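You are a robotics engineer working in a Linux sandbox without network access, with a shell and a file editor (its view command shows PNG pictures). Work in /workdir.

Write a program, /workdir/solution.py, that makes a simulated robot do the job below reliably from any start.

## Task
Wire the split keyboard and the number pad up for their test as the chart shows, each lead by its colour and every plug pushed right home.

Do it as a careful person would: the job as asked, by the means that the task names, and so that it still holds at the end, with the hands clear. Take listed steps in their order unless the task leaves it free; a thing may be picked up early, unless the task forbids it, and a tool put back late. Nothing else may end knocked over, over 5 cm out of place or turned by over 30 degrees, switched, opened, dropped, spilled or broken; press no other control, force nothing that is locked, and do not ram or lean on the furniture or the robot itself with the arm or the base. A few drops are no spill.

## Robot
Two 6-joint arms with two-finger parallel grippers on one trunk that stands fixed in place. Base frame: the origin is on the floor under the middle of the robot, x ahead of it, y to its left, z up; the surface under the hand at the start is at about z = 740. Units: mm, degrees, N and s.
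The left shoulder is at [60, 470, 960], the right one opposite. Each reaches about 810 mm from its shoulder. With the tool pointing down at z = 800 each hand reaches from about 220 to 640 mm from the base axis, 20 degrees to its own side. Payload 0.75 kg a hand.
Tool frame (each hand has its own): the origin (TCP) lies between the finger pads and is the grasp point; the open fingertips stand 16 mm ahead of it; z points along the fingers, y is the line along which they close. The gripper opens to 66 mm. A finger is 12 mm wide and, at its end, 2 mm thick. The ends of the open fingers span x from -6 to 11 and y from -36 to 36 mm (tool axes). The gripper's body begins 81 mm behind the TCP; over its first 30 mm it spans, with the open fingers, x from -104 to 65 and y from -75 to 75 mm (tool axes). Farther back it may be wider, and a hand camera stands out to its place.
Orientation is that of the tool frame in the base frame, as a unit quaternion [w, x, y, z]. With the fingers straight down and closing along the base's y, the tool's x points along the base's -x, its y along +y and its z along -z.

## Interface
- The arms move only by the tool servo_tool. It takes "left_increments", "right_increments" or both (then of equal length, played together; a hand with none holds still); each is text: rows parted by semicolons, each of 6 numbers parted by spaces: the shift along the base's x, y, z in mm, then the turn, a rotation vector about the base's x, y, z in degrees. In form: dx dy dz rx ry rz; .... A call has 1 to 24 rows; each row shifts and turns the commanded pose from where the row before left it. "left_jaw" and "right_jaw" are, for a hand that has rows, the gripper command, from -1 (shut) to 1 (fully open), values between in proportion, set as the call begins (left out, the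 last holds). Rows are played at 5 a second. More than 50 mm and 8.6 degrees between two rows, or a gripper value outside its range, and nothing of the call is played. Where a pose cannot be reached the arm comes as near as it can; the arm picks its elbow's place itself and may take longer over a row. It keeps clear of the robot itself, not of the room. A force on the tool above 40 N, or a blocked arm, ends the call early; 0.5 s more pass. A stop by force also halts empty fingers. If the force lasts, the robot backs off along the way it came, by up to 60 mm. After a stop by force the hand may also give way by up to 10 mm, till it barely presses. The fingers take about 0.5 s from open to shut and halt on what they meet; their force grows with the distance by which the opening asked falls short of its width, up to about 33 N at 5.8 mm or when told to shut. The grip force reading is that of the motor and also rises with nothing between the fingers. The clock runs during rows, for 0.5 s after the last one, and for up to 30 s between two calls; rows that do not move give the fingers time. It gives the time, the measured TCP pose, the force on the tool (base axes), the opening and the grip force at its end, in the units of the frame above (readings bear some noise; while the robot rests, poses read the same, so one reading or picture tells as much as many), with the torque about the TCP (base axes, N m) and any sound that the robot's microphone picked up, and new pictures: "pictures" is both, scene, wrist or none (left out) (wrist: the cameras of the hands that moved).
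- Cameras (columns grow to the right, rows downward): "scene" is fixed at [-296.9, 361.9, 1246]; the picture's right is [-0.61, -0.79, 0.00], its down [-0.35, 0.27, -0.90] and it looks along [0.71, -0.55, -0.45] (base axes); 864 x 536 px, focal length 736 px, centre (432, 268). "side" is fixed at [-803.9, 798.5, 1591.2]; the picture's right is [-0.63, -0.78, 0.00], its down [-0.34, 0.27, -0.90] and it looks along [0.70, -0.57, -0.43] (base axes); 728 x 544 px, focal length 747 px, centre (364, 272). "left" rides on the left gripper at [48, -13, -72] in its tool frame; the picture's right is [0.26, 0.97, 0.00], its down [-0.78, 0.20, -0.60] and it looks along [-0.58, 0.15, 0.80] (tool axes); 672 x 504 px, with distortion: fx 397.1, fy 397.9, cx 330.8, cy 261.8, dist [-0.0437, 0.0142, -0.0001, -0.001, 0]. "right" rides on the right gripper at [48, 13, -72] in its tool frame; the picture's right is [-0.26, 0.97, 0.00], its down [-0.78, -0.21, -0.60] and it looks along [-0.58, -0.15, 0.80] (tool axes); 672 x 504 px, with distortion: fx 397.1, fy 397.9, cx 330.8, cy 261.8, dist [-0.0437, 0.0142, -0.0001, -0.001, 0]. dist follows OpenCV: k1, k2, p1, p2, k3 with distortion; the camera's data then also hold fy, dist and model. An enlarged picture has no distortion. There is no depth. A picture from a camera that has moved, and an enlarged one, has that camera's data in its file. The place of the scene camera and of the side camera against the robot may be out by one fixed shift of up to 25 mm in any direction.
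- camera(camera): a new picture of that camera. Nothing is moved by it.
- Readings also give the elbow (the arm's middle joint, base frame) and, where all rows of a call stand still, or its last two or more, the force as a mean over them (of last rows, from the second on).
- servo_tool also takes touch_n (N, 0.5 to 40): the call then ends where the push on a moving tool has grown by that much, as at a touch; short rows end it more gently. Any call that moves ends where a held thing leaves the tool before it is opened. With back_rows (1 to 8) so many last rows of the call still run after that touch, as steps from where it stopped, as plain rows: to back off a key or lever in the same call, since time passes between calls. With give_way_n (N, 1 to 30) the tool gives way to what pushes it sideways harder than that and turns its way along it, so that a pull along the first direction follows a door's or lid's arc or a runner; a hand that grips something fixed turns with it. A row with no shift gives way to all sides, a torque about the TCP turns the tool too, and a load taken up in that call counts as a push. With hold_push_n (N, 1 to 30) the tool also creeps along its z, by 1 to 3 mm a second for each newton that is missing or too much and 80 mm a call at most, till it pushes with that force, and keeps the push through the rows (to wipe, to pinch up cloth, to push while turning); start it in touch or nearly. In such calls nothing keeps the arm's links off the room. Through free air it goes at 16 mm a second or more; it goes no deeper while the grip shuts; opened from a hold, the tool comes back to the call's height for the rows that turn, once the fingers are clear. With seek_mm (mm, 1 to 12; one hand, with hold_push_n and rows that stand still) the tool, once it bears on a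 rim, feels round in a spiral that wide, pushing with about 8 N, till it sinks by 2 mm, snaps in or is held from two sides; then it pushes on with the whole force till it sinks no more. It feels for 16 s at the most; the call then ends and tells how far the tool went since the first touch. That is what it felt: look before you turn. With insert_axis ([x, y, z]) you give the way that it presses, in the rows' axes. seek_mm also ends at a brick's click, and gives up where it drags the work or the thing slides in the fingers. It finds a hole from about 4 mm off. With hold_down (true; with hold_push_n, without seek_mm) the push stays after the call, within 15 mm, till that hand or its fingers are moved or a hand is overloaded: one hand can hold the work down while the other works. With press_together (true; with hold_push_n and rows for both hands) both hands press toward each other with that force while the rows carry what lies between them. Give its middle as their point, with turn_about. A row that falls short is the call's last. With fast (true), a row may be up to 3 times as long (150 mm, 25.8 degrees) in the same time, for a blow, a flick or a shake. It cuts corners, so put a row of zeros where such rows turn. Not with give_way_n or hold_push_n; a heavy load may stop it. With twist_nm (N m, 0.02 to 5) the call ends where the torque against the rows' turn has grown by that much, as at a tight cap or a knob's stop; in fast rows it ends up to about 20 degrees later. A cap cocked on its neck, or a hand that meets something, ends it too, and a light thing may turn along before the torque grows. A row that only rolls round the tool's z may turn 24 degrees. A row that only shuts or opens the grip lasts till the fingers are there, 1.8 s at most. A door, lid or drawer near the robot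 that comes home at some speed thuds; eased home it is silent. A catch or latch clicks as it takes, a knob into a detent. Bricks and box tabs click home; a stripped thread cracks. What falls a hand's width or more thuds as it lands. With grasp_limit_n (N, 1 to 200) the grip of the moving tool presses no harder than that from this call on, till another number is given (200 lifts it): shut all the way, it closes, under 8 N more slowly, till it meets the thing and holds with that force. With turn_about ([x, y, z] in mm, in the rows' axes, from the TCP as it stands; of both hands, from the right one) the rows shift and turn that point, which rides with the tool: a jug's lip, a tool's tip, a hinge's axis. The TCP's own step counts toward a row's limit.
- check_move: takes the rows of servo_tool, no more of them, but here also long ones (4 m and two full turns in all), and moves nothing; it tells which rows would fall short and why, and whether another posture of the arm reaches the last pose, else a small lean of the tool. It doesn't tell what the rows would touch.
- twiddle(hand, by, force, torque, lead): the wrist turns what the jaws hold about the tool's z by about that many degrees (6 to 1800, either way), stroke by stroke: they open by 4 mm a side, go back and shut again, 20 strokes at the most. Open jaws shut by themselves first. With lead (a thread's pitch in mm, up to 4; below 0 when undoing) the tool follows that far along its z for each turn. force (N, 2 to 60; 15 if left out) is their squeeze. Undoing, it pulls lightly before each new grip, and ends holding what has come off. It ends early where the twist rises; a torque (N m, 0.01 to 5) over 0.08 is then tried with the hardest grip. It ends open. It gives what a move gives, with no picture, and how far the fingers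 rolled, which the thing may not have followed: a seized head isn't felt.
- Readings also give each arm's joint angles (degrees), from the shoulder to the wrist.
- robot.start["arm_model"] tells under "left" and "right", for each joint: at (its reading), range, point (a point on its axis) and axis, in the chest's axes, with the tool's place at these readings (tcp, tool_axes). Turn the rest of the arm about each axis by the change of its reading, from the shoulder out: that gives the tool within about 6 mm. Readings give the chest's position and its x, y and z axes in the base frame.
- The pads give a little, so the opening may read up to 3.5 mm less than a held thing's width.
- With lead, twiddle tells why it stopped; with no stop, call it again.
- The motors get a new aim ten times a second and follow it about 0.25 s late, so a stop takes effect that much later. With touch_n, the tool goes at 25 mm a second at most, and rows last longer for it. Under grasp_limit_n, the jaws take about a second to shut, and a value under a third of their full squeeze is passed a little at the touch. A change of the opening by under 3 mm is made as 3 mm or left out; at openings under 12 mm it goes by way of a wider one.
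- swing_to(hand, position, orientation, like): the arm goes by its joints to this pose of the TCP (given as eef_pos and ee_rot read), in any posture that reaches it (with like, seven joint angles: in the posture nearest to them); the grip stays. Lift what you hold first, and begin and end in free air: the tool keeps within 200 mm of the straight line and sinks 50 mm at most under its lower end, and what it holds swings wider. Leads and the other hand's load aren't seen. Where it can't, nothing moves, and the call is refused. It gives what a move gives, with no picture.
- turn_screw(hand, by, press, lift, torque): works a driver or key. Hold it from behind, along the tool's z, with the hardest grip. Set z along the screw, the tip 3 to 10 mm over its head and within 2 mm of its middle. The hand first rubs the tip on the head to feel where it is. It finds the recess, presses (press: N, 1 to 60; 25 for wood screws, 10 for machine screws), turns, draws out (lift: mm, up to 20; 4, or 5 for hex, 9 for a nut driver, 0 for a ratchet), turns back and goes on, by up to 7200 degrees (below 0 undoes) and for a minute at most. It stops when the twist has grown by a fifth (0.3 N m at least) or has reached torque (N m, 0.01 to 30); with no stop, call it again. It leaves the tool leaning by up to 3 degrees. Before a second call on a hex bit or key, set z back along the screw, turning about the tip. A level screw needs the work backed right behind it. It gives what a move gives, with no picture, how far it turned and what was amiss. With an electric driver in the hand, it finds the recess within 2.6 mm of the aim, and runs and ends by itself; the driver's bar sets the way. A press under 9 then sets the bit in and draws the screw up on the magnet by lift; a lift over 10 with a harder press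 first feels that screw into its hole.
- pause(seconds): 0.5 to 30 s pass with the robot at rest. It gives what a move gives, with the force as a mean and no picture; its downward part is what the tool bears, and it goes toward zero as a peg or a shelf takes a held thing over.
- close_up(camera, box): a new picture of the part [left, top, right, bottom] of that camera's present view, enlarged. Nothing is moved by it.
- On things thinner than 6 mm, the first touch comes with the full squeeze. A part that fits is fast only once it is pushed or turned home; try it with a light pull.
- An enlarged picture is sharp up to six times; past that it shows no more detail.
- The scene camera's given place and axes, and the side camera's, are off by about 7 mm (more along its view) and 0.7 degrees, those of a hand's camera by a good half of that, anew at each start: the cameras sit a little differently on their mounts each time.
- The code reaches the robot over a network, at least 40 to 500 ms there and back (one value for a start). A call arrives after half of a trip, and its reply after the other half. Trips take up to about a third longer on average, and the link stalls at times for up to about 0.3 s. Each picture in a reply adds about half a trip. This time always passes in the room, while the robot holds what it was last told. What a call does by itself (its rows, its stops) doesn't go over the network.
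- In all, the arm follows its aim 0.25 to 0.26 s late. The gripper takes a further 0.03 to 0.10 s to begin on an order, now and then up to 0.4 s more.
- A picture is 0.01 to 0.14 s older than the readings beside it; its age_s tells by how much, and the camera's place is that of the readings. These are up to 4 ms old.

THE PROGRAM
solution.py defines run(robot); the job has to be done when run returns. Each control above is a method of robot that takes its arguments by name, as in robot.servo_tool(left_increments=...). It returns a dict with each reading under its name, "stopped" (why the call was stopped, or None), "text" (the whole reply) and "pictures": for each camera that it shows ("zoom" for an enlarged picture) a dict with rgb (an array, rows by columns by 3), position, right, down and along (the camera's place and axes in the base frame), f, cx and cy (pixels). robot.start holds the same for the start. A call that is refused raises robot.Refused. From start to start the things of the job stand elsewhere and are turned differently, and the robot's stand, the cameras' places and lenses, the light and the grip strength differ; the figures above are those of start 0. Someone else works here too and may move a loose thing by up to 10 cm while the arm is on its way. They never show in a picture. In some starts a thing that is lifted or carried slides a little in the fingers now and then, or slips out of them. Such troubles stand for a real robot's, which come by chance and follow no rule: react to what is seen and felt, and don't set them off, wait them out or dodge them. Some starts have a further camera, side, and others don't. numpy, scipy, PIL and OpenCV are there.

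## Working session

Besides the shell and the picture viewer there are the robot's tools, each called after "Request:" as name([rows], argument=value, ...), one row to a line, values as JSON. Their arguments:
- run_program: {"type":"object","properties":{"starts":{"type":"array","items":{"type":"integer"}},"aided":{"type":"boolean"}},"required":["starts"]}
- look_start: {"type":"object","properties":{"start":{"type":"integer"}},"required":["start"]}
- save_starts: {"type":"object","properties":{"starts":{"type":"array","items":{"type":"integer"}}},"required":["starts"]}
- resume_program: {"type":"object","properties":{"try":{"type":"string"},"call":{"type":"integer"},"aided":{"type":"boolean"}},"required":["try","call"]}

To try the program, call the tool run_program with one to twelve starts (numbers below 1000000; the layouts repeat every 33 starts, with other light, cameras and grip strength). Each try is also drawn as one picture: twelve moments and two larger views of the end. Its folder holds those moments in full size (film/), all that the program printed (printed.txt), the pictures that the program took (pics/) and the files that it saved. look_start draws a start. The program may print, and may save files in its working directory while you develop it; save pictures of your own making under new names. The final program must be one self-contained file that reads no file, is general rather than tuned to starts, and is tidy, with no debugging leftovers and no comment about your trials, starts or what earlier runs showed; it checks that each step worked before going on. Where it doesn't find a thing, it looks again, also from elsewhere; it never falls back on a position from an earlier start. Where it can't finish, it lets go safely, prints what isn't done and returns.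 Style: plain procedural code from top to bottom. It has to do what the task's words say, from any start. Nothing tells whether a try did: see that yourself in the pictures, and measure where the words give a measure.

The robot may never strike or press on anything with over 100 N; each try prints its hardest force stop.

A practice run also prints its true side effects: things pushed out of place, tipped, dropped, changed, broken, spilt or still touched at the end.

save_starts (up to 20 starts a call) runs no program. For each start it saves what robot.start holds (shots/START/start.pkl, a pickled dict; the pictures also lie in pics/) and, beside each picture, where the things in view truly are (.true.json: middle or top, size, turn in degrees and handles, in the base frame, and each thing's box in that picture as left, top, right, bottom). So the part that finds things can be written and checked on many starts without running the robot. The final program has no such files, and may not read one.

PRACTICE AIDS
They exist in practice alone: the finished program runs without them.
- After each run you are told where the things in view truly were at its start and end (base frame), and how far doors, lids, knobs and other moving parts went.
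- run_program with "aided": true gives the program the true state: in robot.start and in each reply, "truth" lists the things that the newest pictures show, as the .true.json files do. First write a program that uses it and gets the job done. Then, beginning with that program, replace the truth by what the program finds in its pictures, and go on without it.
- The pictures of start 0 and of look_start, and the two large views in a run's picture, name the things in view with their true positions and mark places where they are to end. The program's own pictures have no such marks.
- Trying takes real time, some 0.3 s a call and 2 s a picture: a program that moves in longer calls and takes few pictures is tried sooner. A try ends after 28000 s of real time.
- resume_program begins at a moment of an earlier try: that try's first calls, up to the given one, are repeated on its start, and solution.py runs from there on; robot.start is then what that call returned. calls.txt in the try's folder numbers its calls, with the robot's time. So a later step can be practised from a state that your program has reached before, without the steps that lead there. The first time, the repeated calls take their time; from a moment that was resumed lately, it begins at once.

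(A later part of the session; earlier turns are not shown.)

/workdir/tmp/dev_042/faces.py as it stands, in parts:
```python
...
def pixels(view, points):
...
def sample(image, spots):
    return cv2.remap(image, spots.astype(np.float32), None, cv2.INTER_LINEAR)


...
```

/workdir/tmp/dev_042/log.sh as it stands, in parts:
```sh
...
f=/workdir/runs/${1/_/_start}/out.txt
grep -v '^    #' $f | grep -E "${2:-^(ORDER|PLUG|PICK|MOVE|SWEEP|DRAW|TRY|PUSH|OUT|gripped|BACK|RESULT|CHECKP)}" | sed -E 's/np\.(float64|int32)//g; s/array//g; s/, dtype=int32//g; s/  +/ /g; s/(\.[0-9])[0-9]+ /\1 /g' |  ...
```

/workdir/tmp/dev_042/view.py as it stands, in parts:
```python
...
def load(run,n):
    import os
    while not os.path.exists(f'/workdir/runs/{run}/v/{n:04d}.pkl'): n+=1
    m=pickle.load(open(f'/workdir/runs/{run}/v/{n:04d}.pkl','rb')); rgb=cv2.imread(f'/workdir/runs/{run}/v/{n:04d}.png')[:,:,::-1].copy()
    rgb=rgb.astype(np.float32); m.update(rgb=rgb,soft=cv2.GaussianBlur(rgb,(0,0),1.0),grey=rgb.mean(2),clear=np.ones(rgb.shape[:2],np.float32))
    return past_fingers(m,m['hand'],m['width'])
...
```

View /workdir/tmp/m.png

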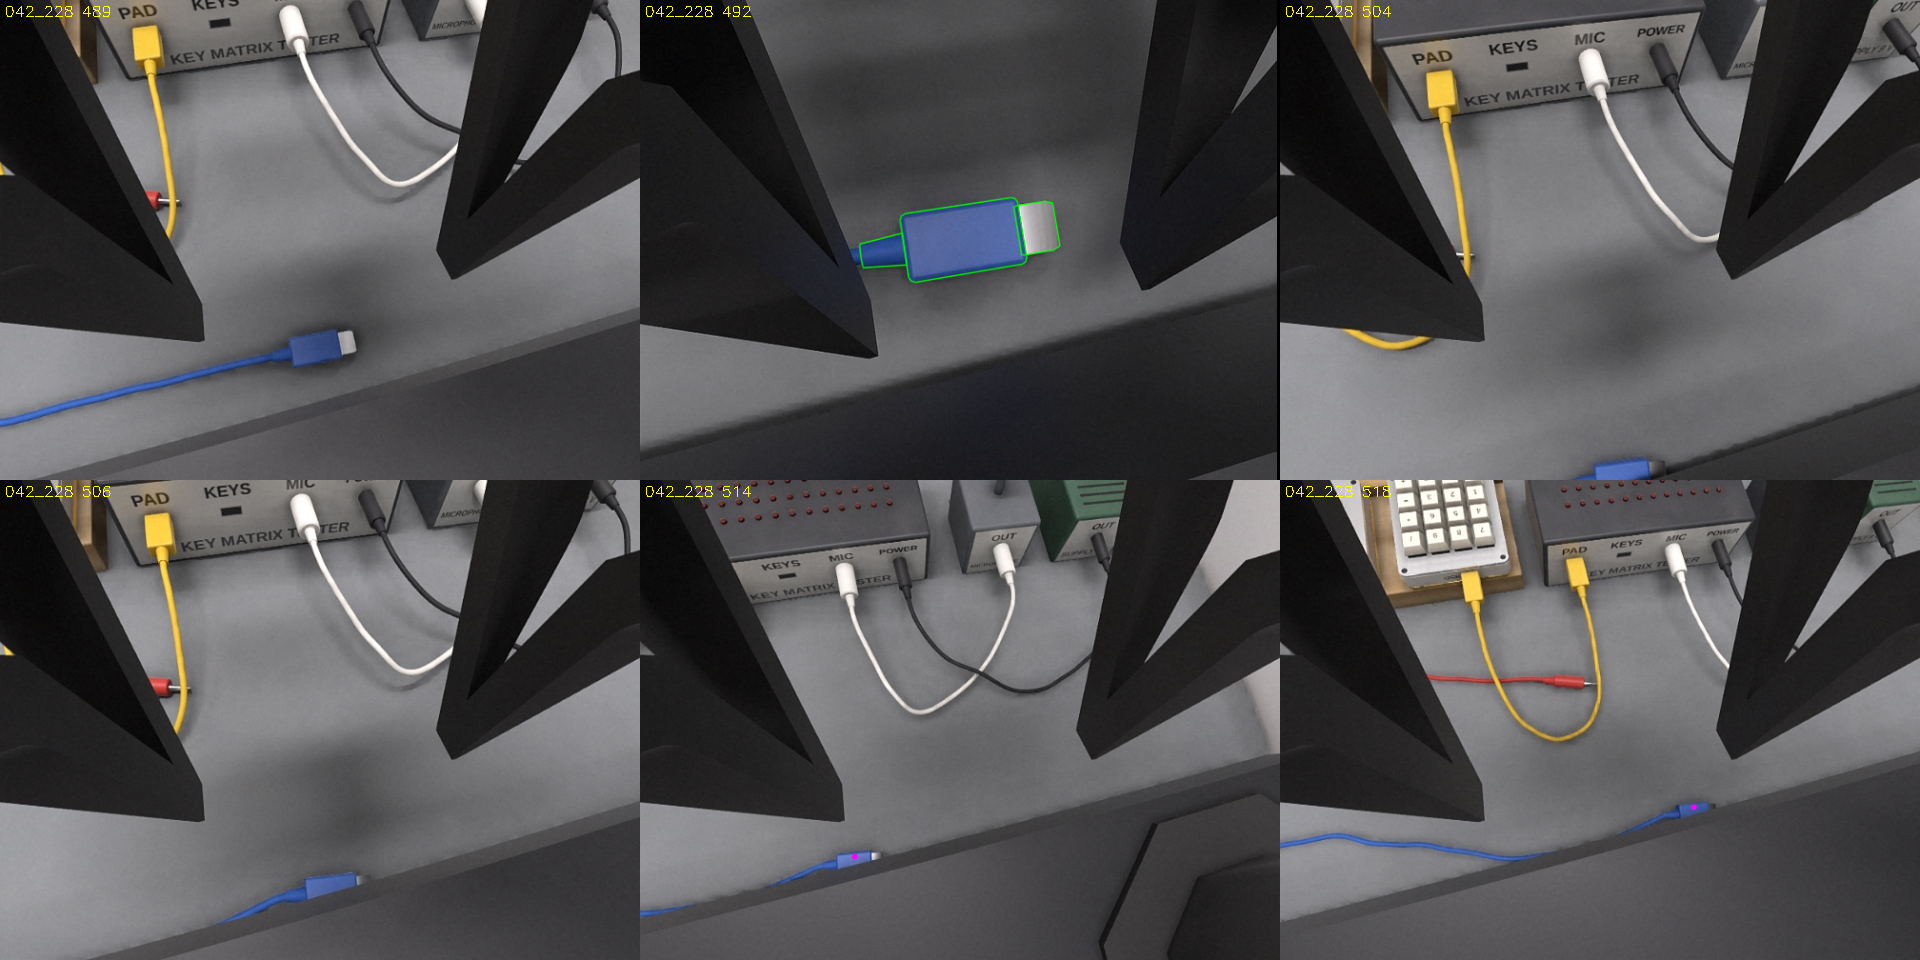

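```bash
cd /workdir; ls runs/042_start228/ runs/042_start228/film | grep -v '^cp_' | head -50; cat dev/motion.py | head -260
```

```text
runs/042_start228/:
calls.txt
film
film.png
marks.pkl
moves.pkl
out.txt
pics
printed.txt
solution.py
v

runs/042_start228/film:
00_0s.png
01_48s.png
02_95s.png
03_134s.png
04_219s.png
05_347s.png
06_531s.png
07_691s.png
08_852s.png
09_997s.png
10_1227s.png
11_1506s.png
from fingers import *  # DEV

# ---------------------------------------------------------------- moving the arms

DOWN = np.diag([-1.0, 1.0, -1.0])
JOINTS = [0, 1, 3, 4, 5, 6]  # which of the seven angles that are read belong to joints that move
SLACK = np.radians([0.5, 1.3, 0.9, 0.45, 0.35, 0.35])  # how far a joint's aim can swing before friction lets it follow
STIFFNESS = np.array([80, 250, 225, 55, 110, 35]) * 1000.0  # N mm a radian
WEIGHT = np.array([0, 0, 8.5])  # the joints sag as under this load on the tool
MISREAD = np.radians([0.7, 0.5, 0.7, 3, 2, 3])  # how far a joint may truly stand from its reading
DRIFT = np.r_[14, 14, 24, np.radians([3.5] * 3)]  # the most by which the aim that the robot holds may differ from the one counted
REACH = 603.0  # how far the wrist can go from the shoulder
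LEANT_BACK = np.radians(-32)  # the shoulder's angle beyond which the upper arm comes too near to the stand
LEAST_BEND = np.radians(8)  # of the wrist, as it is read
OPEN = 66.0
GRIPPER = np.array(list(itertools.product((-104, 57), (-75, 75), (-81, -111))))  # the corners of its body, in the tool frame
CAMERA = np.array([(68, -30, -62), (68, 30, -62)])


def hand_pose(position, yaw=0.0, tilt=0.0, lean=0.0):
    """Fingers down, tilted forward, leant to the side and then turned about the vertical (degrees)."""
    yaw, tilt, lean = np.radians([yaw, tilt, lean])
    return frame(turn([0, 0, yaw]) @ turn([lean, 0, 0]) @ turn([0, -tilt, 0]) @ DOWN, position)


def read_pose(reply, side):
    return frame(Rotation.from_quat(np.roll(reply[side + '_ee_rot'], -1)).as_matrix(), reply[side + '_eef_pos'])


def make_arm(robot, side):
    model, chest = robot.start['arm_model'][side], np.array(robot.start['chest position'])
    axes = np.array(model['axis'])[JOINTS]
    pose = read_pose(robot.start, side)
    mount = inverse(pose) @ make_view(robot.start['pictures'][side])['pose']
    arm = {'robot': robot, 'side': side, 'axes': axes / norm(axes, axis=1)[:, None],
           'pivots': np.array(model['point'])[JOINTS] + chest, 'rest': np.radians(model['at'])[JOINTS],
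           'limits': np.radians(model['range'])[JOINTS].T,
           'tool': frame(Rotation.from_matrix(np.array(model['tool_axes']).T).as_matrix(), model['tcp'] + chest),
           'aim': pose, 'drift': np.zeros(6), 'slack': SLACK, 'offsets': np.zeros(6), 'edges': [], 'least bend': LEAST_BEND, 'wall': -np.inf,
           'snapped': False, 'popped': False, 'stated mount': mount, 'mount': mount, 'view': make_view(robot.start['pictures'][side])}
    note(arm, robot.start)
    return arm


def note(arm, reply):
    """Takes over the readings of a reply. 'read' and 'aim' are poses as the robot counts them; 'pose' and 'joints' are corrected."""
    side = arm['side']
    arm['read'], arm['width'], arm['force'] = read_pose(reply, side), reply[side + '_width'], np.array(reply[side + '_force'])
    arm['joints'] = joints_for(arm, arm['read'], np.radians(reply[side + '_joint angles'])[JOINTS])[0] + arm['offsets']
    arm['pose'] = pose_for(arm, arm['joints'])[0]


def pose_for(arm, joints):
    """The tool's pose at these joint angles, and how it moves with each of them."""
    pose, axes, pivots = np.eye(4), [], []
    for axis, pivot, swing in zip(arm['axes'], arm['pivots'], turn(arm['axes'] * (joints - arm['rest'])[:, None])):
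        axes.append(pose[:3, :3] @ axis)
        pivots.append(place(pose, pivot))
        pose = pose @ frame(swing, pivot - swing @ pivot)
    pose = pose @ arm['tool']
    return pose, np.vstack([np.cross(axes, pose[:3, 3] - pivots).T, np.transpose(axes)])


def difference(start, end):
    """The shift and the turn from one pose to another, in the base's axes."""
    return np.r_[end[:3, 3] - start[:3, 3], turn_vector(end[:3, :3] @ start[:3, :3].T)]


def joints_for(arm, pose, joints):
    """The joint angles for a pose that lie nearest to the given ones, and whether they reach it."""
    scale = np.array([1, 1, 1, 200, 200, 200.0])
    for _ in range(50):
        now, slope = pose_for(arm, joints)
        miss, slope = difference(now, pose) * scale, slope * scale[:, None]
        if norm(miss) < 0.002:
            break
        damping = np.eye(6) * (1 + 10 * norm(miss))
        joints = np.clip(joints + np.linalg.solve(slope.T @ slope + damping, slope.T @ miss), *arm['limits'])
    return joints, norm(miss) < 0.1


def wrist_room(joints, least):
    """The angle by which the wrist could bend back before it has this least bend; near straight, it would spin round."""
    return joints[4] * np.cos(joints[3]) + 9 * (joints[4] * np.sin(joints[3])) ** 2 - least


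def bent(arm, pose, joints, least):
    """The pose, drawn in as far as the elbow needs and tilted back as far as the wrist needs, and its joint angles nearest to these."""
    out = place(pose @ inverse(arm['tool']), arm['pivots'][4]) - arm['pivots'][1]
    pose = moved(pose, min(0, np.sqrt(REACH ** 2 - out[2] ** 2) / norm(out[:2]) - 1) * out * (1, 1, 0))
    for _ in range(5):
        found = joints_for(arm, pose, joints)[0]
        if wrist_room(found, least) > -0.01:
            break
        pose = frame(turn(-0.7 * wrist_room(found, least) * pose_for(arm, found)[1][3:, 2]) @ pose[:3, :3], pose[:3, 3])
    return pose, found


def posture(arm, pose):
    """The joint angles for a pose, or None if a joint has no room there or the gripper would meet the stand or the wall."""
    x, y, _ = place(pose, GRIPPER).min(0)
    if x < (180 if pose[2, 3] < 800 else 150) or y < arm['wall'] + 5 or abs(heading(pose)) > 160:
        return None
    out, sense = pose[:3, 3] - arm['pivots'][0], arm['axes'][0, 2]
    swing = np.degrees(np.arctan2(out[1], out[0])) * sense
    joints, reached = joints_for(arm, pose, np.radians([swing, 30, 90, 0, 55, swing - sense * heading(pose)]))
    room = np.minimum(joints - arm['limits'][0], arm['limits'][1] - joints).min()
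    return joints if reached and room > np.radians(4) and joints[4] > 0 and joints[1] > LEANT_BACK else None


def can_reach(arm, pose):
    joints = posture(arm, pose)
    return joints is not None and wrist_room(joints, arm['least bend']) > np.radians(2)


def route(start, end, stride):
    """Evenly spaced poses up to end; the hand turns about the vertical by way of straight ahead."""
    yaws = np.radians([heading(start), heading(end)])
    first, last = (turn([0, 0, -yaw]) @ pose[:3, :3] for yaw, pose in zip(yaws, (start, end)))
    rest, shift = turn_vector(last @ first.T), end[:3, 3] - start[:3, 3]
    count = int(max(norm(shift) / stride, np.degrees(abs(yaws[1] - yaws[0]) + norm(rest)) / 8)) + 1
    return [frame(turn([0, 0, np.interp(share, (0, 1), yaws)]) @ turn(share * rest) @ first, start[:3, 3] + share * shift)
            for share in np.arange(1, count + 1) / count]


def play(arm, poses, opening=None, **options):
    """Plays the poses as rows. Gives the reply of the last call."""
    side = arm['side']
    if opening is not None:
        options[side + '_jaw'] = float(np.clip(2 * opening / OPEN - 1, -1, 1))
    for first in range(0, len(poses), 24):
        part = [arm['aim']] + poses[first:first + 24]
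        rows = [difference(a, b) * [1, 1, 1, *np.degrees([1, 1, 1])] for a, b in zip(part, part[1:])]
        options[side + '_increments'] = '; '.join(' '.join('%.4f' % value for value in row) for row in rows)
        reply = arm['robot'].servo_tool(**options)
        note(arm, reply)
        halted = reply['stopped'] or 'out of reach' in reply['text']
        arm['aim'] = arm['read'] if halted else part[-1]
        arm['snapped'] |= 'snap' in reply['text']
        arm['popped'] |= 'pop' in reply['text']
        trace_move(arm, reply, options, len(rows))  # DEV
        if halted:
            reply['stopped'] = halted
            break
    return reply


def drifted(pose, drift):
    """A pose shifted along the base's axes and turned about its own."""
    return frame(pose[:3, :3] @ turn(drift[3:]), pose[:3, 3] + drift[:3])


def aim_for(arm, joints, change, push=(0, 0, 0)):
    """What to command so that the soft joints, coming by this change, rest at these angles and give this push."""
    sag = (WEIGHT + push) @ pose_for(arm, joints)[1][:3] / STIFFNESS
    way = np.clip(change / np.radians(0.08), -1, 1)
    return drifted(pose_for(arm, joints - arm['offsets'] + sag + way * arm['slack'] / 2)[0], arm['drift'])


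def learn_lag(arm, travel, change):
    """Learns from where the joints have come to rest, after this travel with this last change, how they lag behind their aim."""
    slope = pose_for(arm, arm['joints'])[1]
    aim = joints_for(arm, drifted(arm['aim'], -arm['drift']), arm['joints'])[0] + arm['offsets']
    lag = aim - arm['joints'] - WEIGHT @ slope[:3] / STIFFNESS
    way = np.where(abs(change) > np.radians(0.3), change, travel)
    followed = np.minimum(abs(travel), abs(way)) > np.radians(0.12)
    way = np.sign(np.where(followed, way, lag))
    error = (lag - way * arm['slack'] / 2) * (followed | (abs(lag) > arm['slack'] / 2))
    far = np.interp(np.degrees(abs(travel).max()), (3, 20), (0, 1))
    drift = arm['drift'] + np.r_[slope[:3] @ error, slope[3:] @ error @ arm['pose'][:3, :3]] * (0.4 + 0.6 * far)
    arm['drift'] = np.clip(drift, -DRIFT, DRIFT)
    arm['slack'] = np.clip(arm['slack'] + error * way * 0.5 * (1 - far), 0.6 * SLACK, 2.5 * SLACK)


def go(arm, *targets, opening=None, stride=45, push=(0, 0, 0), free=True):
    """Moves through the targets; in free air it learns from how the joints lag. Gives the reply."""
    poses, before, joints, start = [arm['aim']], arm['joints'], arm['joints'], arm['pose']
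    for target in targets:
        path = joints
        for pose in route(start, target, 100):
            coming, joints = joints, bent(arm, pose, joints, arm['least bend'])[1]
        change, start = joints - coming, target
        for pose in route(poses[-1], aim_for(arm, joints, change, push), stride):
            pose, path = bent(arm, pose, path, 0.7 * LEAST_BEND)
            poses += route(poses[-1], pose, 49)
    reply = play(arm, poses[1:] + poses[-1:], opening)
    if free and not reply['stopped']:
        learn_lag(arm, arm['joints'] - before, change)
    trace_go(arm, before, joints, change, push, free, reply)  # DEV
    return reply


def settle(arm, target, within, tries=3, point=(0, 0, 0), **options):
    """Goes to the target and corrects till a point of the tool lies within so much along each axis. Tells whether the way was free."""
    for _ in range(tries):
        if go(arm, target, **options)['stopped']:
            return False
        miss = place(arm['pose'], point) - place(target, point)
        if (abs(miss) < within).all():
            break
    return norm(miss) < 9


def look(arm, point=None, zoom=1.0):
    """A picture of the hand's camera; with a point, enlarged around that."""
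    side = arm['side']
    if point is None:
        view = make_view(arm['robot'].camera(camera=side)['pictures'][side])
    else:
        size = np.array(arm['view']['grey'].shape[::-1])
        spot = pixels({**arm['view'], 'pose': arm['pose'] @ arm['mount']}, point)
        corner = np.clip(spot - size / zoom / 2, 0, size - size / zoom)
        box = [int(value) for value in np.r_[corner, corner + size / zoom]]
        view = make_view(arm['robot'].close_up(camera=side, box=box)['pictures']['zoom'])
    view['hand'] = view['pose'] @ inverse(arm['read'] @ arm['stated mount']) @ arm['pose']
    view['pose'] = view['hand'] @ arm['mount']
    view = past_fingers(view, view['hand'], arm['width'])
    trace_view(arm, view)  # DEV
    return view


def fit_offsets(arm):
    """How far the joints stand from their readings, by the edges seen so far: most run along the base's axes."""
    offsets = np.zeros(6)
    for width in np.radians([5, 3, 2, 1.2, 0.8, 0.5, 0.5, 0.4]):
        rows = [np.c_[np.eye(6), offsets] / MISREAD[:, None]]
        for joints, normals, lengths in arm['edges']:
            pose, slope = pose_for(arm, joints + offsets)
            normals = normals @ pose[:3, :3].T
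            axes = np.eye(3)[abs(normals).argmin(1)]
            misses = (normals * axes).sum(1)
            weights = np.sqrt(lengths / 100) / np.radians(1) / (1 + (misses / width) ** 2)
            rows.append(np.c_[np.cross(normals, axes) @ slope[3:], misses] * weights[:, None])
        rows = np.vstack(rows)
        offsets = offsets - np.linalg.lstsq(rows[:, :6], rows[:, 6], rcond=None)[0]
    return offsets


def look_square(arm, far):
    """A picture of the hand's camera, whose straight edges up to x = far are first used to correct the joints' readings."""
    view, joints = look(arm), arm['joints'] - arm['offsets']
    normals, lengths = straight_edges(view, far)
    arm['edges'].append((joints, normals @ view['hand'][:3, :3], lengths))
    arm['offsets'] = fit_offsets(arm)
    arm['joints'], arm['least bend'] = joints + arm['offsets'], LEAST_BEND + max(0, arm['offsets'][4])
    arm['pose'] = pose_for(arm, arm['joints'])[0]
    view.update(hand=arm['pose'], pose=arm['pose'] @ arm['mount'])
    say('offsets', arm['side'], np.degrees(arm['offsets']))  # DEV
    trace_view(arm, view)  # DEV
    return view
```

```bash
cd /workdir; cat dev/devices.py | head -60; cat dev/fingers.py; grep -n 'thud' runs/04[0-2]*/out.txt runs/039*/out.txt | cut -c1-200 | head -30
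```

```text
from motion import *  # DEV

# ---------------------------------------------------------------- the devices

ROW = {'right half': (-8, 452, 0), 'left half': (0, 305, 0), 'number pad': (-8, 178, 0),
       'tester': (0, 0, 0), 'microphone': (0, -167, 0), 'supply': (0, -270, 0)}  # roughly where the faces stand, from the tester's
BENCH = np.array([(-250, -420), (0, 580)])  # the corners of the table before the devices, likewise; a wall stands along its right end
SOCKET_HEIGHT = 780.0
CAPSULE = np.array([(30, 0, 55), (30, 0, 70), (30, 0, 85)])  # the part of the microphone that stands out above the row, from its face
PARK = {'left': (280, 330, 1000), 'right': (280, -470, 1000)}
CARRY = 825.0  # a height of the hand at which it clears the leads and the plugs that are in


def fly(arm, target, opening=None):
    """Takes the empty hand to a pose in free air, over all that lies between."""
    start = arm['pose']
    level = max(900.0, min(start[2, 3], target[2, 3]))
    near = norm(start[:2, 3] - target[:2, 3]) < 110 and abs(heading(start) - heading(target)) < 30
    over = [moved(pose, (0, max(0, arm['wall'] + 140 - pose[1, 3]), max(0, level - pose[2, 3]))) for pose in (start, target)]
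    return go(arm, *[pose for pose, end in zip(over, (start, target)) if not near and norm(pose - end) > 5], target, opening=opening)


def take_arm(job, side):
    """Gives the arm of this side, with the other one out of its way."""
    other = job['arms']['right' if side == 'left' else 'left']
    if norm(other['pose'][:3, 3] - PARK[other['side']]) > 30:
        fly(other, hand_pose(PARK[other['side']]))
    return job['arms'][side]


def calibrate(arm):
    """Finds where the camera sits on the hand, from the fingertips in the mean of some pictures of the table."""
    pictures = []
    for step in range(6):
        x, y, z = PARK[arm['side']]
        fly(arm, hand_pose((x + 20 * step, y - np.sign(y) * 50 * step, z - 20), 0, -15), OPEN)
        pictures.append(look(arm)['soft'])
        if step > 0:
            mount, quality = fit_mount({**arm['view'], 'soft': np.mean(pictures, 0), 'pose': arm['stated mount']}, arm['width'])
            say('mount', arm['side'], six(mount, arm['stated mount']), quality)  # DEV
            if quality > 0.93 - 0.06 * step:
                arm['mount'] = mount
                return


def viewpoint(point, tilt):
    """The hand's pose for a look at a point of a face, such that the fingers hide only what is above it."""
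    return hand_pose(point + (-30 - tilt, 0, 110 - tilt), 0, tilt)


def serving(job, point, leans=(0,)):
    """The arm, tilt and lean for work on a point near the faces: an arm that is stretched out, or a straight wrist, is hard to steer."""
    def merit(choice):
        side, tilt, lean = choice
        poses = (hand_pose(point + (-45, 0, 10), 0, tilt + 9, lean), hand_pose(point + (-20, 0, 10), 0, tilt, lean), viewpoint(point, tilt))
        postures = [posture(job['arms'][side], pose) for pose in poses]
        if any(joints is None for joints in postures):
            return -200 - tilt - abs(lean) - abs(point[1] - PARK[side][1])
        bend, room = np.degrees([min(joints[2] for joints in postures), wrist_room(postures[0], job['arms'][side]['least bend'])])
        return min(bend, 70) + min(room, 3) - 0.4 * tilt - 0.2 * abs(lean) + 8 * (side == 'left')
from plugs import *  # DEV

# ---------------------------------------------------------------- the fingers, in the tool frame

TOE, HEEL = np.array([-2.1, 0, 15.7]), np.array([7.6, 0, 16])  # the corners of a fingertip, far from the camera and near it
PINCH = np.array([2.75, 0, 11.5])  # where the axis of a held plug passes between the fingertips
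FINGER = np.array([TOE, HEEL, (-2.1, 2.1, 15.7), (7.6, 2.1, 16), (-9, 1.9, -4), (11.9, 10.2, -4), (-9, 10, -4),
                   (-19.5, 4.8, -34), (-19.5, 23, -34), (16, 3.4, -24), (16.2, 18.3, -24),
                   (-28, 7, -58), (-28, 36, -58), (20, 7, -50), (22, 36, -58)])  # y counts from its pad
KNUCKLE = np.array([(22.5, 5.8, -43), (12.5, 5.3, -56), (22.5, 30, -43), (12.5, 30, -56)])  # it stands out toward the camera


def both_fingers(points, width):
    return [(points + (0, width / 2, 0)) * (1, side, 1) for side in (1, -1)]


def past_fingers(view, hand, width):
    """The view, less what the fingers of a hand at this pose hide."""
    return hiding(view, [place(hand, part) for part in both_fingers(FINGER, width) + both_fingers(KNUCKLE, width)], 0.4)


def fit_mount(view, width):
    """The camera's true place on the hand, from the outline of the fingertips in a view given in the tool frame, and a quality."""
    near, far = both_fingers(FINGER[[[4, 0], [0, 1], [3, 5]]], width)
    lines = np.vstack([near, far[:, ::-1]])
    points = (lines[:, :1] + np.diff(lines, axis=1) * np.linspace(0.1, 0.9, 12)[:, None]).reshape(-1, 3)
    along = np.diff(pixels(view, lines), axis=1)[:, 0]
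    outs = np.repeat(along[:, ::-1] * [1, -1] / norm(along, axis=1)[:, None], 12, 0)
    local = place(inverse(view['pose']), points)
    shifts = np.mgrid[-11:11.1:0.8, -11:11.1:0.8, -18:18.1:2].reshape(3, -1).T
    spots = pixels(view, place(view['pose'], local + shifts[:, None]))
    light = np.log(view['soft'].mean(2) + 8)
    contrast = np.clip(sample(light, spots + 3 * outs) - sample(light, spots - 3 * outs), -0.2, 0.2).mean(1)
    step = np.r_[shifts[contrast.argmax()], 0, 0, 0]

    def seen(step):
        return pixels(view, place(view['pose'] @ nudge(step), local))

    def misses(step):
        return (((seen(step) - edges) * outs).sum(1) * sharp * 4 / reach)[:, None]

    for reach in (6, 4, 3):
        edges, sharp, _ = find_edges(view, 'black', seen(step), outs, np.zeros(len(outs), bool), reach)
        step = solve(misses, step, np.r_[4, 4, 6, np.radians([0.3] * 3)], 2)
    return view['pose'] @ inverse(nudge(step)), np.mean(sharp * (abs(misses(step)[:, 0]) < 1))
runs/040_start211/out.txt:525:    #376 r 7 at [290.47  13.24 761.33] aim [10.04 -0.51  4.11] F [ 4.  9. -1.] w 2.40  heard: thud, thud t604/841
runs/040_start211/out.txt:526:    #377 r 3 at [293.58   4.99 787.73] aim [ 5.66  6.52 12.73] F [ 2.  4. -5.] w 2.40  heard: thud t606/844
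runs/040_start212/out.txt:214:    #178 r 24 at [ 415.75 -230.88  886.1 ] aim [ 3.49 -2.6  -3.1 ] F [2. 1. 3.] w 66.00  heard: thud t214/380
runs/040_start215/out.txt:202:    #164 r 24 at [ 413.18 -217.8   904.68] aim [ 9.62 -7.87 -2.89] F [1. 1. 2.] w 66.00  heard: thud t246/369
runs/042_start228/out.txt:695:    #501 r 7 at [ 240.83 -199.19  757.32] aim [19.86 10.24 -0.4 ] F [-16.  -6.  12.] w 0.00  heard: thud t680/1060
```

View /workdir/runs/042_start228/film.png

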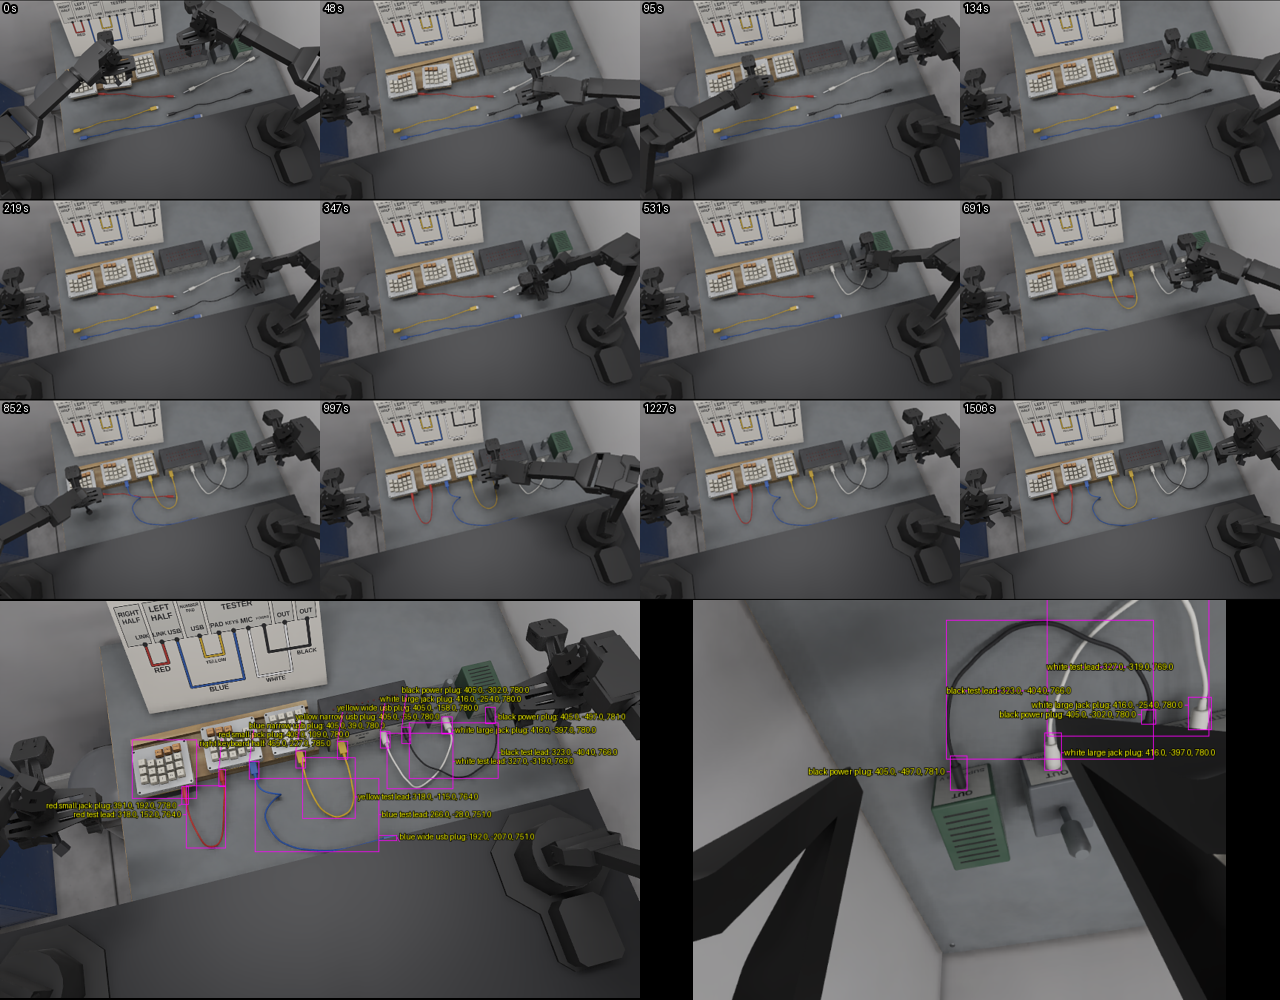

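```bash
cd /workdir; f=runs/042_start228/out.txt; awk '/^CHECKPOINT 749/,/^CHECKPOINT 793/' $f | sed -E 's/np\.(float64|int32)//g; s/array//g; s/, dtype=int32//g; s/  +/ /g' | cut -c1-200 | head -30; python dev/view.py 042_228:752,754,756,758,760,762 3 640
```

```text
CHECKPOINT 749 blue tester
 #750 r 7 at [ 370.55 -211.45 873.2 ] aim [-3.41 9.97 -0.07] F [2. 0. 3.] w 65.70 t1002/1460
again tester KEYS [-0.1 -0.03 -0.08 0.02 0. 0.04] 30 39 
OUT None 0.15
 #753 r 7 at [ 226.98 -293.02 997.64] aim [-4.64 11.25 6.79] F [3. 4. 1.] w 65.70 t1004/1463
overview -10 -60 [[]]
 #755 r 6 at [ 228.32 -111.87 998.41] aim [-6.45 12.44 10.13] F [-4. -9. -3.] w 65.70 t1006/1465
overview -10 120 [[(0.34, (193), (-212))]]
 #757 r 6 at [ 231.8 -297.34 1004.66] aim [-3.14 10.02 3.39] F [5. 5. 1.] w 65.70 t1008/1467
overview 0 -60 [[(0.34, (193), (-212))]]
 #759 r 6 at [ 230.76 -112.87 998.23] aim [-8.94 12.85 6.46] F [-3. -8. -3.] w 65.70 t1011/1469
overview 0 120 [[(0.34, (193), (-212))]]
 #761 r 6 at [ 231.35 -295.75 1002.15] aim [-6.7 10.79 3.62] F [5. 4. 0.] w 65.70 t1013/1471
overview -24 -60 [[(0.34, (193), (-212)), (0.31, (189), (-200))]]
 #763 r 6 at [ 229.4 -117.34 997.64] aim [-9.45 17.24 8.31] F [-5. -9. -3.] w 65.70 t1015/1473
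overview -24 120 [[(0.31, (189), (-200)), (0.34, (193), (-212))]]
 #765 r 10 at [ 232.42 -474.84 1003.82] aim [-2.03 11.42 -1.49] F [5. 1. 3.] w 65.70 t1018/1476
overview -10 -240 [[(0.31, (189), (-200)), (0.34, (193), (-212))]]
 #767 r 3 at [ 280.64 -467.32 998.78] aim [ 2.79 12.24 2.03] F [-6. -1. -3.] w 65.70 t1019/1477
 #768 l 8 at [224.7 65.95 996.58] aim [-0.83 -1.8 -3.51] F [-5. 11. -4.] w 66.00 t1022/1479
overview -10 300 [[(0.31, (189), (-200)), (0.34, (193), (-212)), (0.6, (435), (34)), (-0.07, (419), (36))]]
 #770 l 8 at [ 284.96 332.45 1002.39] aim [-1.17 0.49 -7.45] F [ 5. -4. 2.] w 66.00 t1024/1481
 #771 r 14 at [365.48 41.53 885.87] aim [-5.63 10.01 17.96] F [ 8. 12. 1.] w 65.70 t1028/1483
down on blue [435. 34. 744.95] 55 [(0.83, ([-15, -7]))]
 #773 r 15 at [ 234.42 -479.88 997.52] aim [-0.15 9.41 1.71] F [5. 1. 3.] w 65.70 t1032/1486
overview 0 -240 [[(-0.07, (419), (36)), (0.31, (189), (-200)), (0.34, (193), (-212))]]
 #775 r 3 at [ 280.74 -469.22 1000.92] aim [ 4.35 11.6 2.23] F [-6. -2. -3.] w 65.70 t1033/1488
 #776 l 8 at [227.8 60.32 995.86] aim [-2.77 0.77 -2.19] F [-4. 10. -3.] w 66.00 t1035/1489
overview 0 300 [[(-0.07, (419), (36)), (0.31, (189), (-200)), (0.34, (193), (-212)), (0.57, (437), (36)), (-0.07, (421), (38))]]
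 #778 l 8 at [ 283.27 332.85 1003.28] aim [-2.96 3.02 -6.7 ] F [ 6. -3. 2.] w 66.00 t1038/1491
```

View /workdir/tmp/m.png

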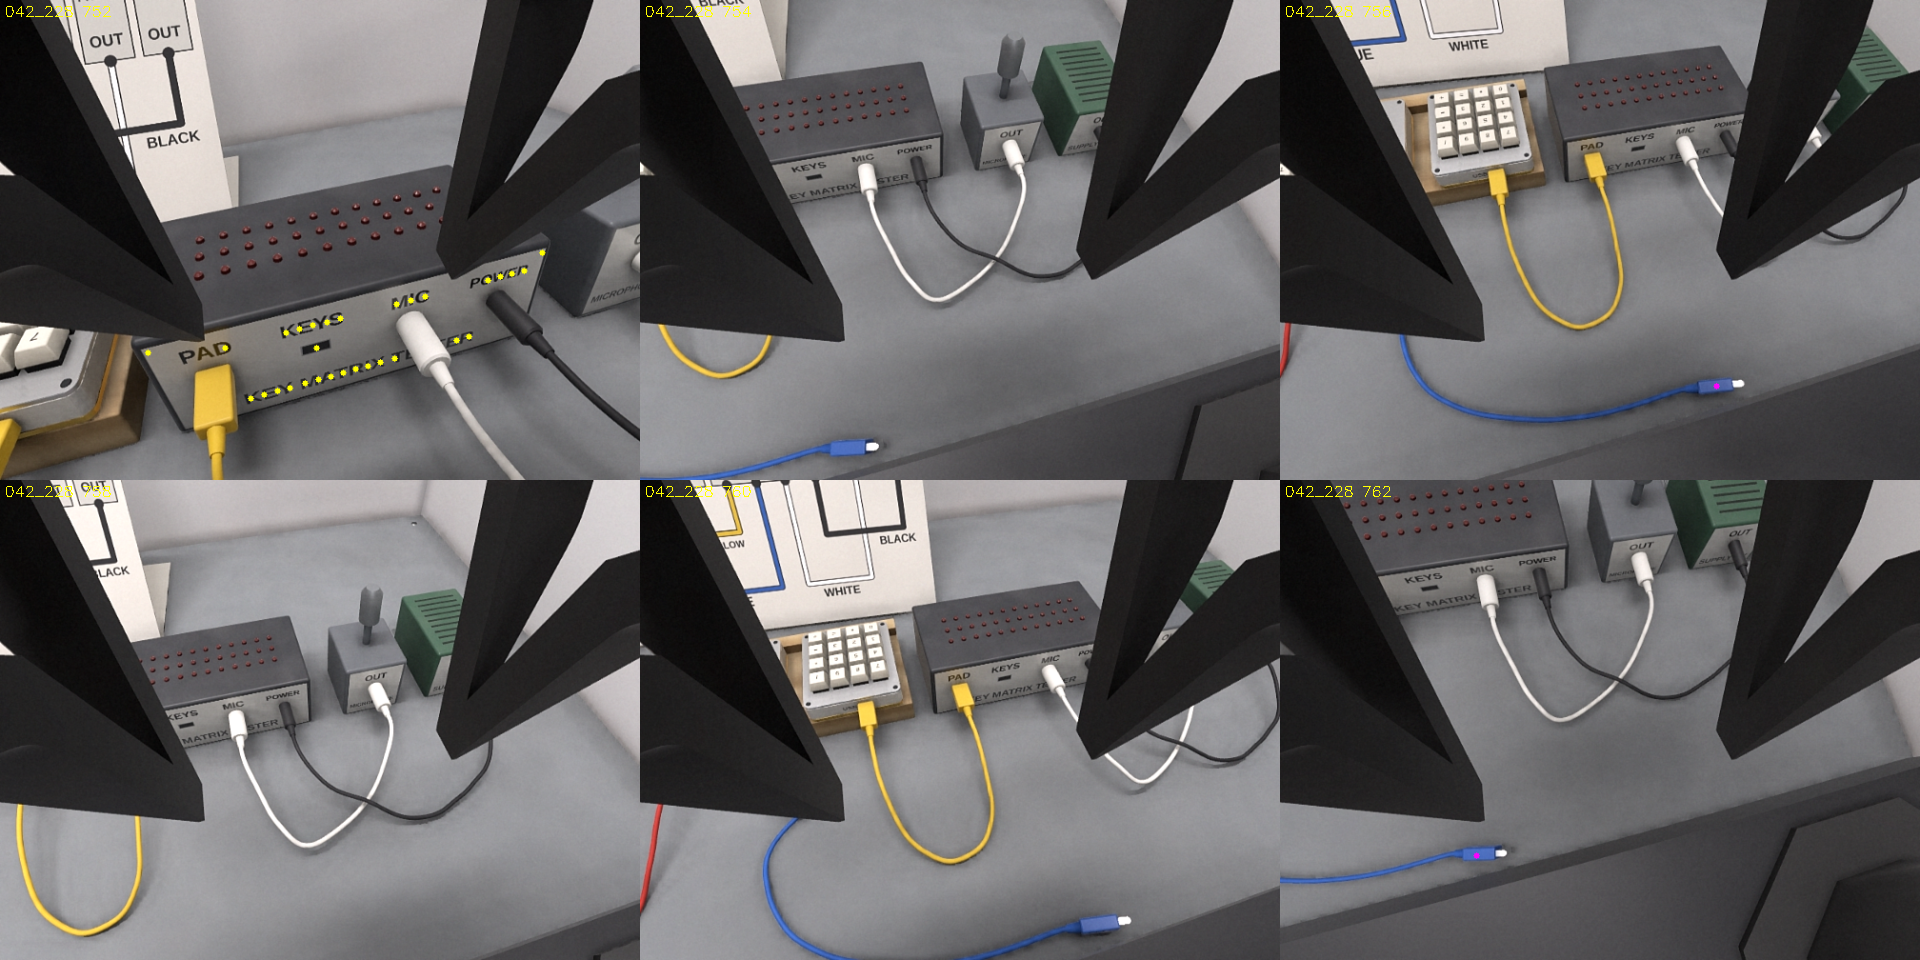

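```bash
cd /workdir; f=runs/042_start228/out.txt; awk '/^CHECKPOINT 749/,/^CHECKPOINT 793/' $f | sed -E 's/np\.(float64|int32)//g; s/array//g; s/, dtype=int32//g; s/  +/ /g' | cut -c1-160 | tail -n +31; awk '/^CHECKPOINT 837/,0' $f | grep -A3 'down on' | sed -E 's/np\.(float64|int32)//g; s/array//g; s/, dtype=int32//g; s/  +/ /g' | cut -c1-160 | grep -v overview | head -40
```

```text
 #779 r 5 at [ 226.54 -473.39 996.2 ] aim [1.98 7.84 0.26] F [-3. 2. -1.] w 65.70 t1039/1492
overview -24 -240 [[(-0.07, (419), (36)), (-0.07, (421), (38)), (0.31, (189), (-200)), (0.34, (193), (-212))]]
 #781 r 5 at [ 280.39 -471.28 1002.17] aim [ 0.5 10.92 1.58] F [ 6. -0. 2.] w 65.70 t1041/1494
 #782 l 8 at [223.71 65.26 994.37] aim [-1.16 -2.29 1.23] F [-5. 10. -4.] w 66.00 t1044/1495
overview -24 300 [[(-0.07, (419), (36)), (-0.07, (421), (38)), (0.31, (189), (-200)), (0.34, (193), (-212)), (0.6, (433), (34)), (-0.07, (417), (36))]]
 #784 l 5 at [ 237.96 224.97 1003.05] aim [-4.02 2.64 -3.04] F [ 5. -6. 2.] w 66.00 t1046/1497
overview -10 460 [[(-0.07, (417), (36)), (-0.07, (419), (36)), (-0.07, (421), (38)), (0.31, (189), (-200)), (0.34, (193), (-212))]]
 #786 l 3 at [ 230.09 224.32 1002. ] aim [-6.4 1.62 -5.17] F [ 6. -6. 3.] w 66.00 t1047/1498
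overview 0 460 [[(-0.07, (417), (36)), (-0.07, (419), (36)), (-0.07, (421), (38)), (0.31, (189), (-200)), (0.34, (193), (-212))]]
 #788 l 4 at [ 279.37 332.15 1001.86] aim [-4.76 0.7 -7.55] F [ 5. -4. 1.] w 66.00 t1049/1500
 #789 r 9 at [ 218.75 -211.84 880.89] aim [-5.64 11.54 2.38] F [1. 1. 3.] w 65.70 t1051/1501
down on blue [ 193. -212. 744.95] 55 []
 #791 r 9 at [ 283.09 -469.23 999.85] aim [1.9 7.01 9.82] F [ 0. -0. -5.] w 65.70 t1054/1503
 #792 l 5 at [227.43 223.34 997.71] aim [-3.26 -2.33 -5.06] F [-5. 6. -3.] w 66.00 t1056/1504
overview -24 460 [[(-0.07, (417), (36)), (-0.07, (419), (36)), (-0.07, (421), (38)), (0.31, (189), (-200))]]
RESULT blue tester False
CHECKPOINT 793 blue left half
down on blue [435. 34. 744.95] 55 [(0.76, ([-17, -5]))]
 #861 r 13 at [ 232.73 -474.27 993.45] aim [ 0.8 9.25 -1.22] F [5. 1. 2.] w 65.40 t1131/1583
 #863 r 3 at [ 279.71 -469.1 997.11] aim [ 5.77 10.45 3.71] F [-5. -1. -4.] w 65.40 t1133/1585
--
down on blue [435. 34. 744.95] 55 [(0.83, ([-17, -7]))]
 #945 r 15 at [ 229.43 -477.64 993.46] aim [ 1.81 10.68 -0.48] F [6. 1. 3.] w 65.40 t1226/1676
 #947 r 3 at [ 283.29 -469.49 1000.17] aim [ 5.87 12.68 3.51] F [-6. -1. -3.] w 65.40 t1227/1678
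--
down on blue [ 193. -210. 744.95] 55 []
 #961 r 9 at [ 286.25 -469.62 1004.48] aim [3.32 9.98 3.95] F [ 1. 1. -5.] w 65.40 t1246/1694
 #962 l 4 at [228.3 226.74 996.16] aim [-5.64 -4.24 -5.03] F [-3. 7. -3.] w 66.00 t1248/1694
--
down on blue [435. 34. 744.95] 55 [(0.82, ([-15, -7]))]
 #1017 r 14 at [ 236.42 -473.91 993.93] aim [ 1.3 9.55 -1.59] F [6. 2. 3.] w 65.40 t1307/1756
 #1019 r 3 at [ 279.56 -470.87 997.03] aim [ 6.17 13.05 3.09] F [-5. -0. -2.] w 65.40 t1309/1758
--
down on blue [ 193. -210. 744.95] 55 []
 #1033 r 9 at [ 282.4 -471.38 998.54] aim [ 4.05 10.8 8.63] F [ 0. 1. -4.] w 65.40 t1328/1772
 #1034 l 4 at [227.9 224.92 996.97] aim [-1.46 -1.57 -4.51] F [-3. 6. -3.] w 66.00 t1329/1773
--
down on blue [435. 34. 744.95] 55 [(0.84, ([-15, -7]))]
 #1089 r 15 at [ 233.92 -480.47 999.4 ] aim [ 0.56 12.73 -1.78] F [5. 2. 2.] w 65.40 t1389/1835
 #1091 r 3 at [ 282.56 -467.82 998.51] aim [ 2.91 14. 1.6 ] F [-6. -1. -3.] w 65.40 t1390/1837
--
down on blue [ 193. -212. 744.95] 55 []
 #1105 r 9 at [ 280.12 -472.65 999.22] aim [ 4.46 11.97 4.1 ] F [ 0. 2. -5.] w 65.40 t1410/1853
 #1106 l 4 at [ 227.59 223.52 1000.57] aim [-0.84 -1.09 -4.14] F [-3. 7. -4.] w 66.00 t1411/1854
--
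down on blue [435. 34. 744.95] 55 [(0.82, ([-15, -7]))]
 #1161 r 15 at [ 238.21 -474.96 996.08] aim [-0.85 7.63 -4.45] F [5. 3. 2.] w 65.40 t1471/1919
 #1163 r 3 at [ 278.96 -469.98 998.49] aim [ 5.59 10.55 -0.1 ] F [-6. -1. -3.] w 65.40 t1472/1921
--
down on blue [ 193. -212. 744.95] 55 []
 #1179 r 9 at [ 284.36 -470.87 1002.07] aim [ 2.96 11.18 2.22] F [ 0. 1. -5.] w 65.40 t1493/1939
 #1180 l 5 at [229.82 227.38 997.49] aim [-3.55 -3.33 -3.06] F [-4. 6. -4.] w 66.00 t1495/1940
```

```bash
cd /workdir; for f in runs/03[3-9]*/out.txt runs/04*/out.txt; do grep -v '^    #' $f | grep -E '^(PLUG|SWEEP|set down)' | sed -E 's/np\.(float64|int32)//g; s/array//g; s/  +/ /g; s/(\.[0-9])[0-9]+/\1/g' | awk -v n=$(basename $(dirname $f)) '/^SWEEP.*\) 1 behind/{print n; print "  " substr(prev,1,60); s=$0; k=1; next} /^set down/&&k{print "  " s, $0} /^PLUG/{if(k){print "  " substr($0,1,60); k=0}; prev=$0}'; done | head -90; cat dev/experiment.py
```

```text
036_start162
  PLUG blue wide usb [ 202.4 -222.1 744.0] -93.2 roll -0.5 tes
  SWEEP right (0, -32, 0) 1 behind 34 room 214.3 length 76.4 set down [0.4 1.9 3.5]
  PLUG blue wide usb [ 280.7 -220.0 744.4] -80.5 roll 5.9 test
039_start170
  PLUG blue wide usb [ 220.4 -177.6 744.4 ] -94.1 roll 5.9 tes
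  SWEEP right (0, -25, 0) 1 behind 90 room 195.2 length 35.2 set down [3.3 1.3 2.2]
  PLUG blue wide usb [ 231.7 -168.0 745.0] -125.8 roll 3.2 tes
039_start187
  PLUG white large jack [ 344.4 -382.6 748.2] -103.6 roll -3.6
  SWEEP right (0, -15, 0) 1 behind 34 room 119.1 length 25 set down [-3.2 -5.4 3.6]
  PLUG white large jack [ 357.7 -384.2 748.2] -96.0 roll 4.2 m
042_start228
  PLUG blue wide usb [ 202.7 -221.8 744.8 ] -93.2 roll 1.4 tes
  SWEEP right (0, -32, 0) 1 behind 34 room 213.9 length 52.1 set down [-1.1 1.1 2.0]
  PLUG blue narrow usb [229.6 256.6 744.8] 88.9 roll -0.6 left
042_start228
  PLUG blue narrow usb [224.8 257.2 744.6 ] 92.8 roll -4.2 lef
  SWEEP left (0, -25, 0) 1 behind 34 room 178.2 length 54.1 set down [3.8 0.7 8.0]
  PLUG blue narrow usb [229.2 257.3 744.1] 89.2 roll 2.6 left 
042_start236
  PLUG blue wide usb [ 221.5 -178.6 744.9 ] -94.3 roll 1.5 tes
  SWEEP right (0, -25, 0) 1 behind 90 room 193.3 length 39.9 set down [-0.0 -1.4 -1.0]
  PLUG blue wide usb [ 235.7 -169.0 745.0] -124.3 roll 6.7 tes
from job import *
def run(robot):
    robot=Spy(robot)
    job={'arms':{s:make_arm(robot,s) for s in ('left','right')}}
    for arm in job['arms'].values(): calibrate(arm)
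    find_row(job)
    front,y0,_=job['places']['tester']; T={}
    def keep(v,tag,**k):
        for t in D.get('last truth',[]):
            if 'plug' in t['name']: T[(t['name'],round(t['centre'][1]/100))]=t
        jot(v,'data',what=tag,**k)
    for y in y0+np.array([460,300,120,-60,-240]):
        arm=take_arm(job,'left' if y>0 else 'right')
        for tilt in (0,-22):
            fly(arm,hand_pose((max(front-200,230),y,1000),0,tilt),OPEN); keep(look(arm),'overview',front=front,y0=y0)
    rng=np.random.default_rng(1)
    for t in sorted(T.values(),key=lambda t:t['centre'][1]):
        colour,kind=t['name'].split()[0],' '.join(t['name'].split()[1:-1]); c=np.array(t['centre'])
        arm=take_arm(job,'left' if c[1]>0 else 'right')
        near=c+np.r_[rng.normal(0,12,2),0]; near[1]=max(near[1],arm['wall']+95)
        poses=[backed(hand_pose((*near[:2],885),yaw,tilt),back,0) for tilt,back in ((-15,5),(0,15),(15,45),(30,90)) for yaw in (0,45,-45)]
        fly(arm,next((p for p in poses if can_reach(arm,p)),poses[-3]),OPEN)
        keep(look(arm),'down',thing=t); keep(look(arm,c,2.5),'zoom',thing=t)
        yaw=90+t['yaw']
        plug={'kind':kind,'pose':frame(turn([0,0,np.radians(yaw)]),c)@frame(origin=(BODY/2+(BOOT-PINS[kind][0])/2,0,0))}
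        hand=backed(grasp_pose(plug,20),15,40)
        ok=can_reach(arm,hand) and not is_cramped(job,plug['pose']); say(t['name'],c,'ok',ok,can_take(arm,grasp_pose(plug,20)))
        if ok: fly(arm,hand,45); keep(look(arm,c,1.6),'close',thing=t)
    pickle.dump(list(T.values()),open('plugs.pkl','wb'))
    for side,arm in job['arms'].items(): fly(arm,hand_pose(PARK[side]),OPEN)
```

```bash
cd /workdir/dev; cat > /tmp/tri.py <<'E'
from view import *
run='042_start228'
# picture points (in the turned 640x480 montage cells) on the two edges of the stand's front strip
data={489:[((640,300),(640,322))],492:[((640,287),(640,312))],506:[((640,312),(640,330))],514:[((640,277),(640,292))],518:[((640,277),(640,292))]}
for n in (489,492,504,506,514,518,754,762):
    v=load(run,n); print(n, v['pose'][:3,3].round(1))
    # profile of light along x on the plane z=745, at y=plug-40
    xs=np.arange(120,215,0.5); y=v['pose'][1,3]-40
    g=np.mean([sample(v['grey'],pixels(v,np.c_[xs,np.full(len(xs),y+d),np.full(len(xs),745)])[None])[0] for d in range(-15,16,3)],0)
    d=np.diff(np.log(g+5)); 
    idx=[i for i in range(2,len(d)-2) if abs(d[i])==abs(d[i-2:i+3]).max() and abs(d[i])>0.02]
    print('   ',[(xs[i]+.25,round(float(d[i]),2)) for i in idx])
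E
PYTHONPATH=. python /tmp/tri.py; grep -n "180 if" -B3 -A3 motion.py | head -20; grep -l "check_move" /workdir/dev/*.py /workdir/tmp/*.py 2>/dev/null
```

```text
99-def posture(arm, pose):
100-    """The joint angles for a pose, or None if a joint has no room there or the gripper would meet the stand or the wall."""
101-    x, y, _ = place(pose, GRIPPER).min(0)
102:    if x < (180 if pose[2, 3] < 800 else 150) or y < arm['wall'] + 5 or abs(heading(pose)) > 160:
103-        return None
104-    out, sense = pose[:3, 3] - arm['pivots'][0], arm['axes'][0, 2]
105-    swing = np.degrees(np.arctan2(out[1], out[0])) * senseTraceback (most recent call last):
  File "/tmp/tri.py", line 1, in <module>
    from view import *
  File "/workdir/dev/view.py", line 3, in <module>
    from job import *
  File "/workdir/dev/job.py", line 1, in <module>
    from table import *  # DEV
    ^^^^^^^^^^^^^^^^^^^
  File "/workdir/dev/table.py", line 1, in <module>
    from devices import *  # DEV
    ^^^^^^^^^^^^^^^^^^^^^
  File "/workdir/dev/devices.py", line 1, in <module>
    from motion import *  # DEV
    ^^^^^^^^^^^^^^^^^^^^
  File "/workdir/dev/motion.py", line 1, in <module>
    from fingers import *  # DEV
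    ^^^^^^^^^^^^^^^^^^^^^
  File "/workdir/dev/fingers.py", line 1, in <module>
    from plugs import *  # DEV
    ^^^^^^^^^^^^^^^^^^^
  File "/workdir/dev/plugs.py", line 1, in <module>
    from faces import *  # DEV
    ^^^^^^^^^^^^^^^^^^^
  File "/workdir/dev/faces.py", line 7, in <module>
    import cv2
ModuleNotFoundError: No module named 'cv2'
```

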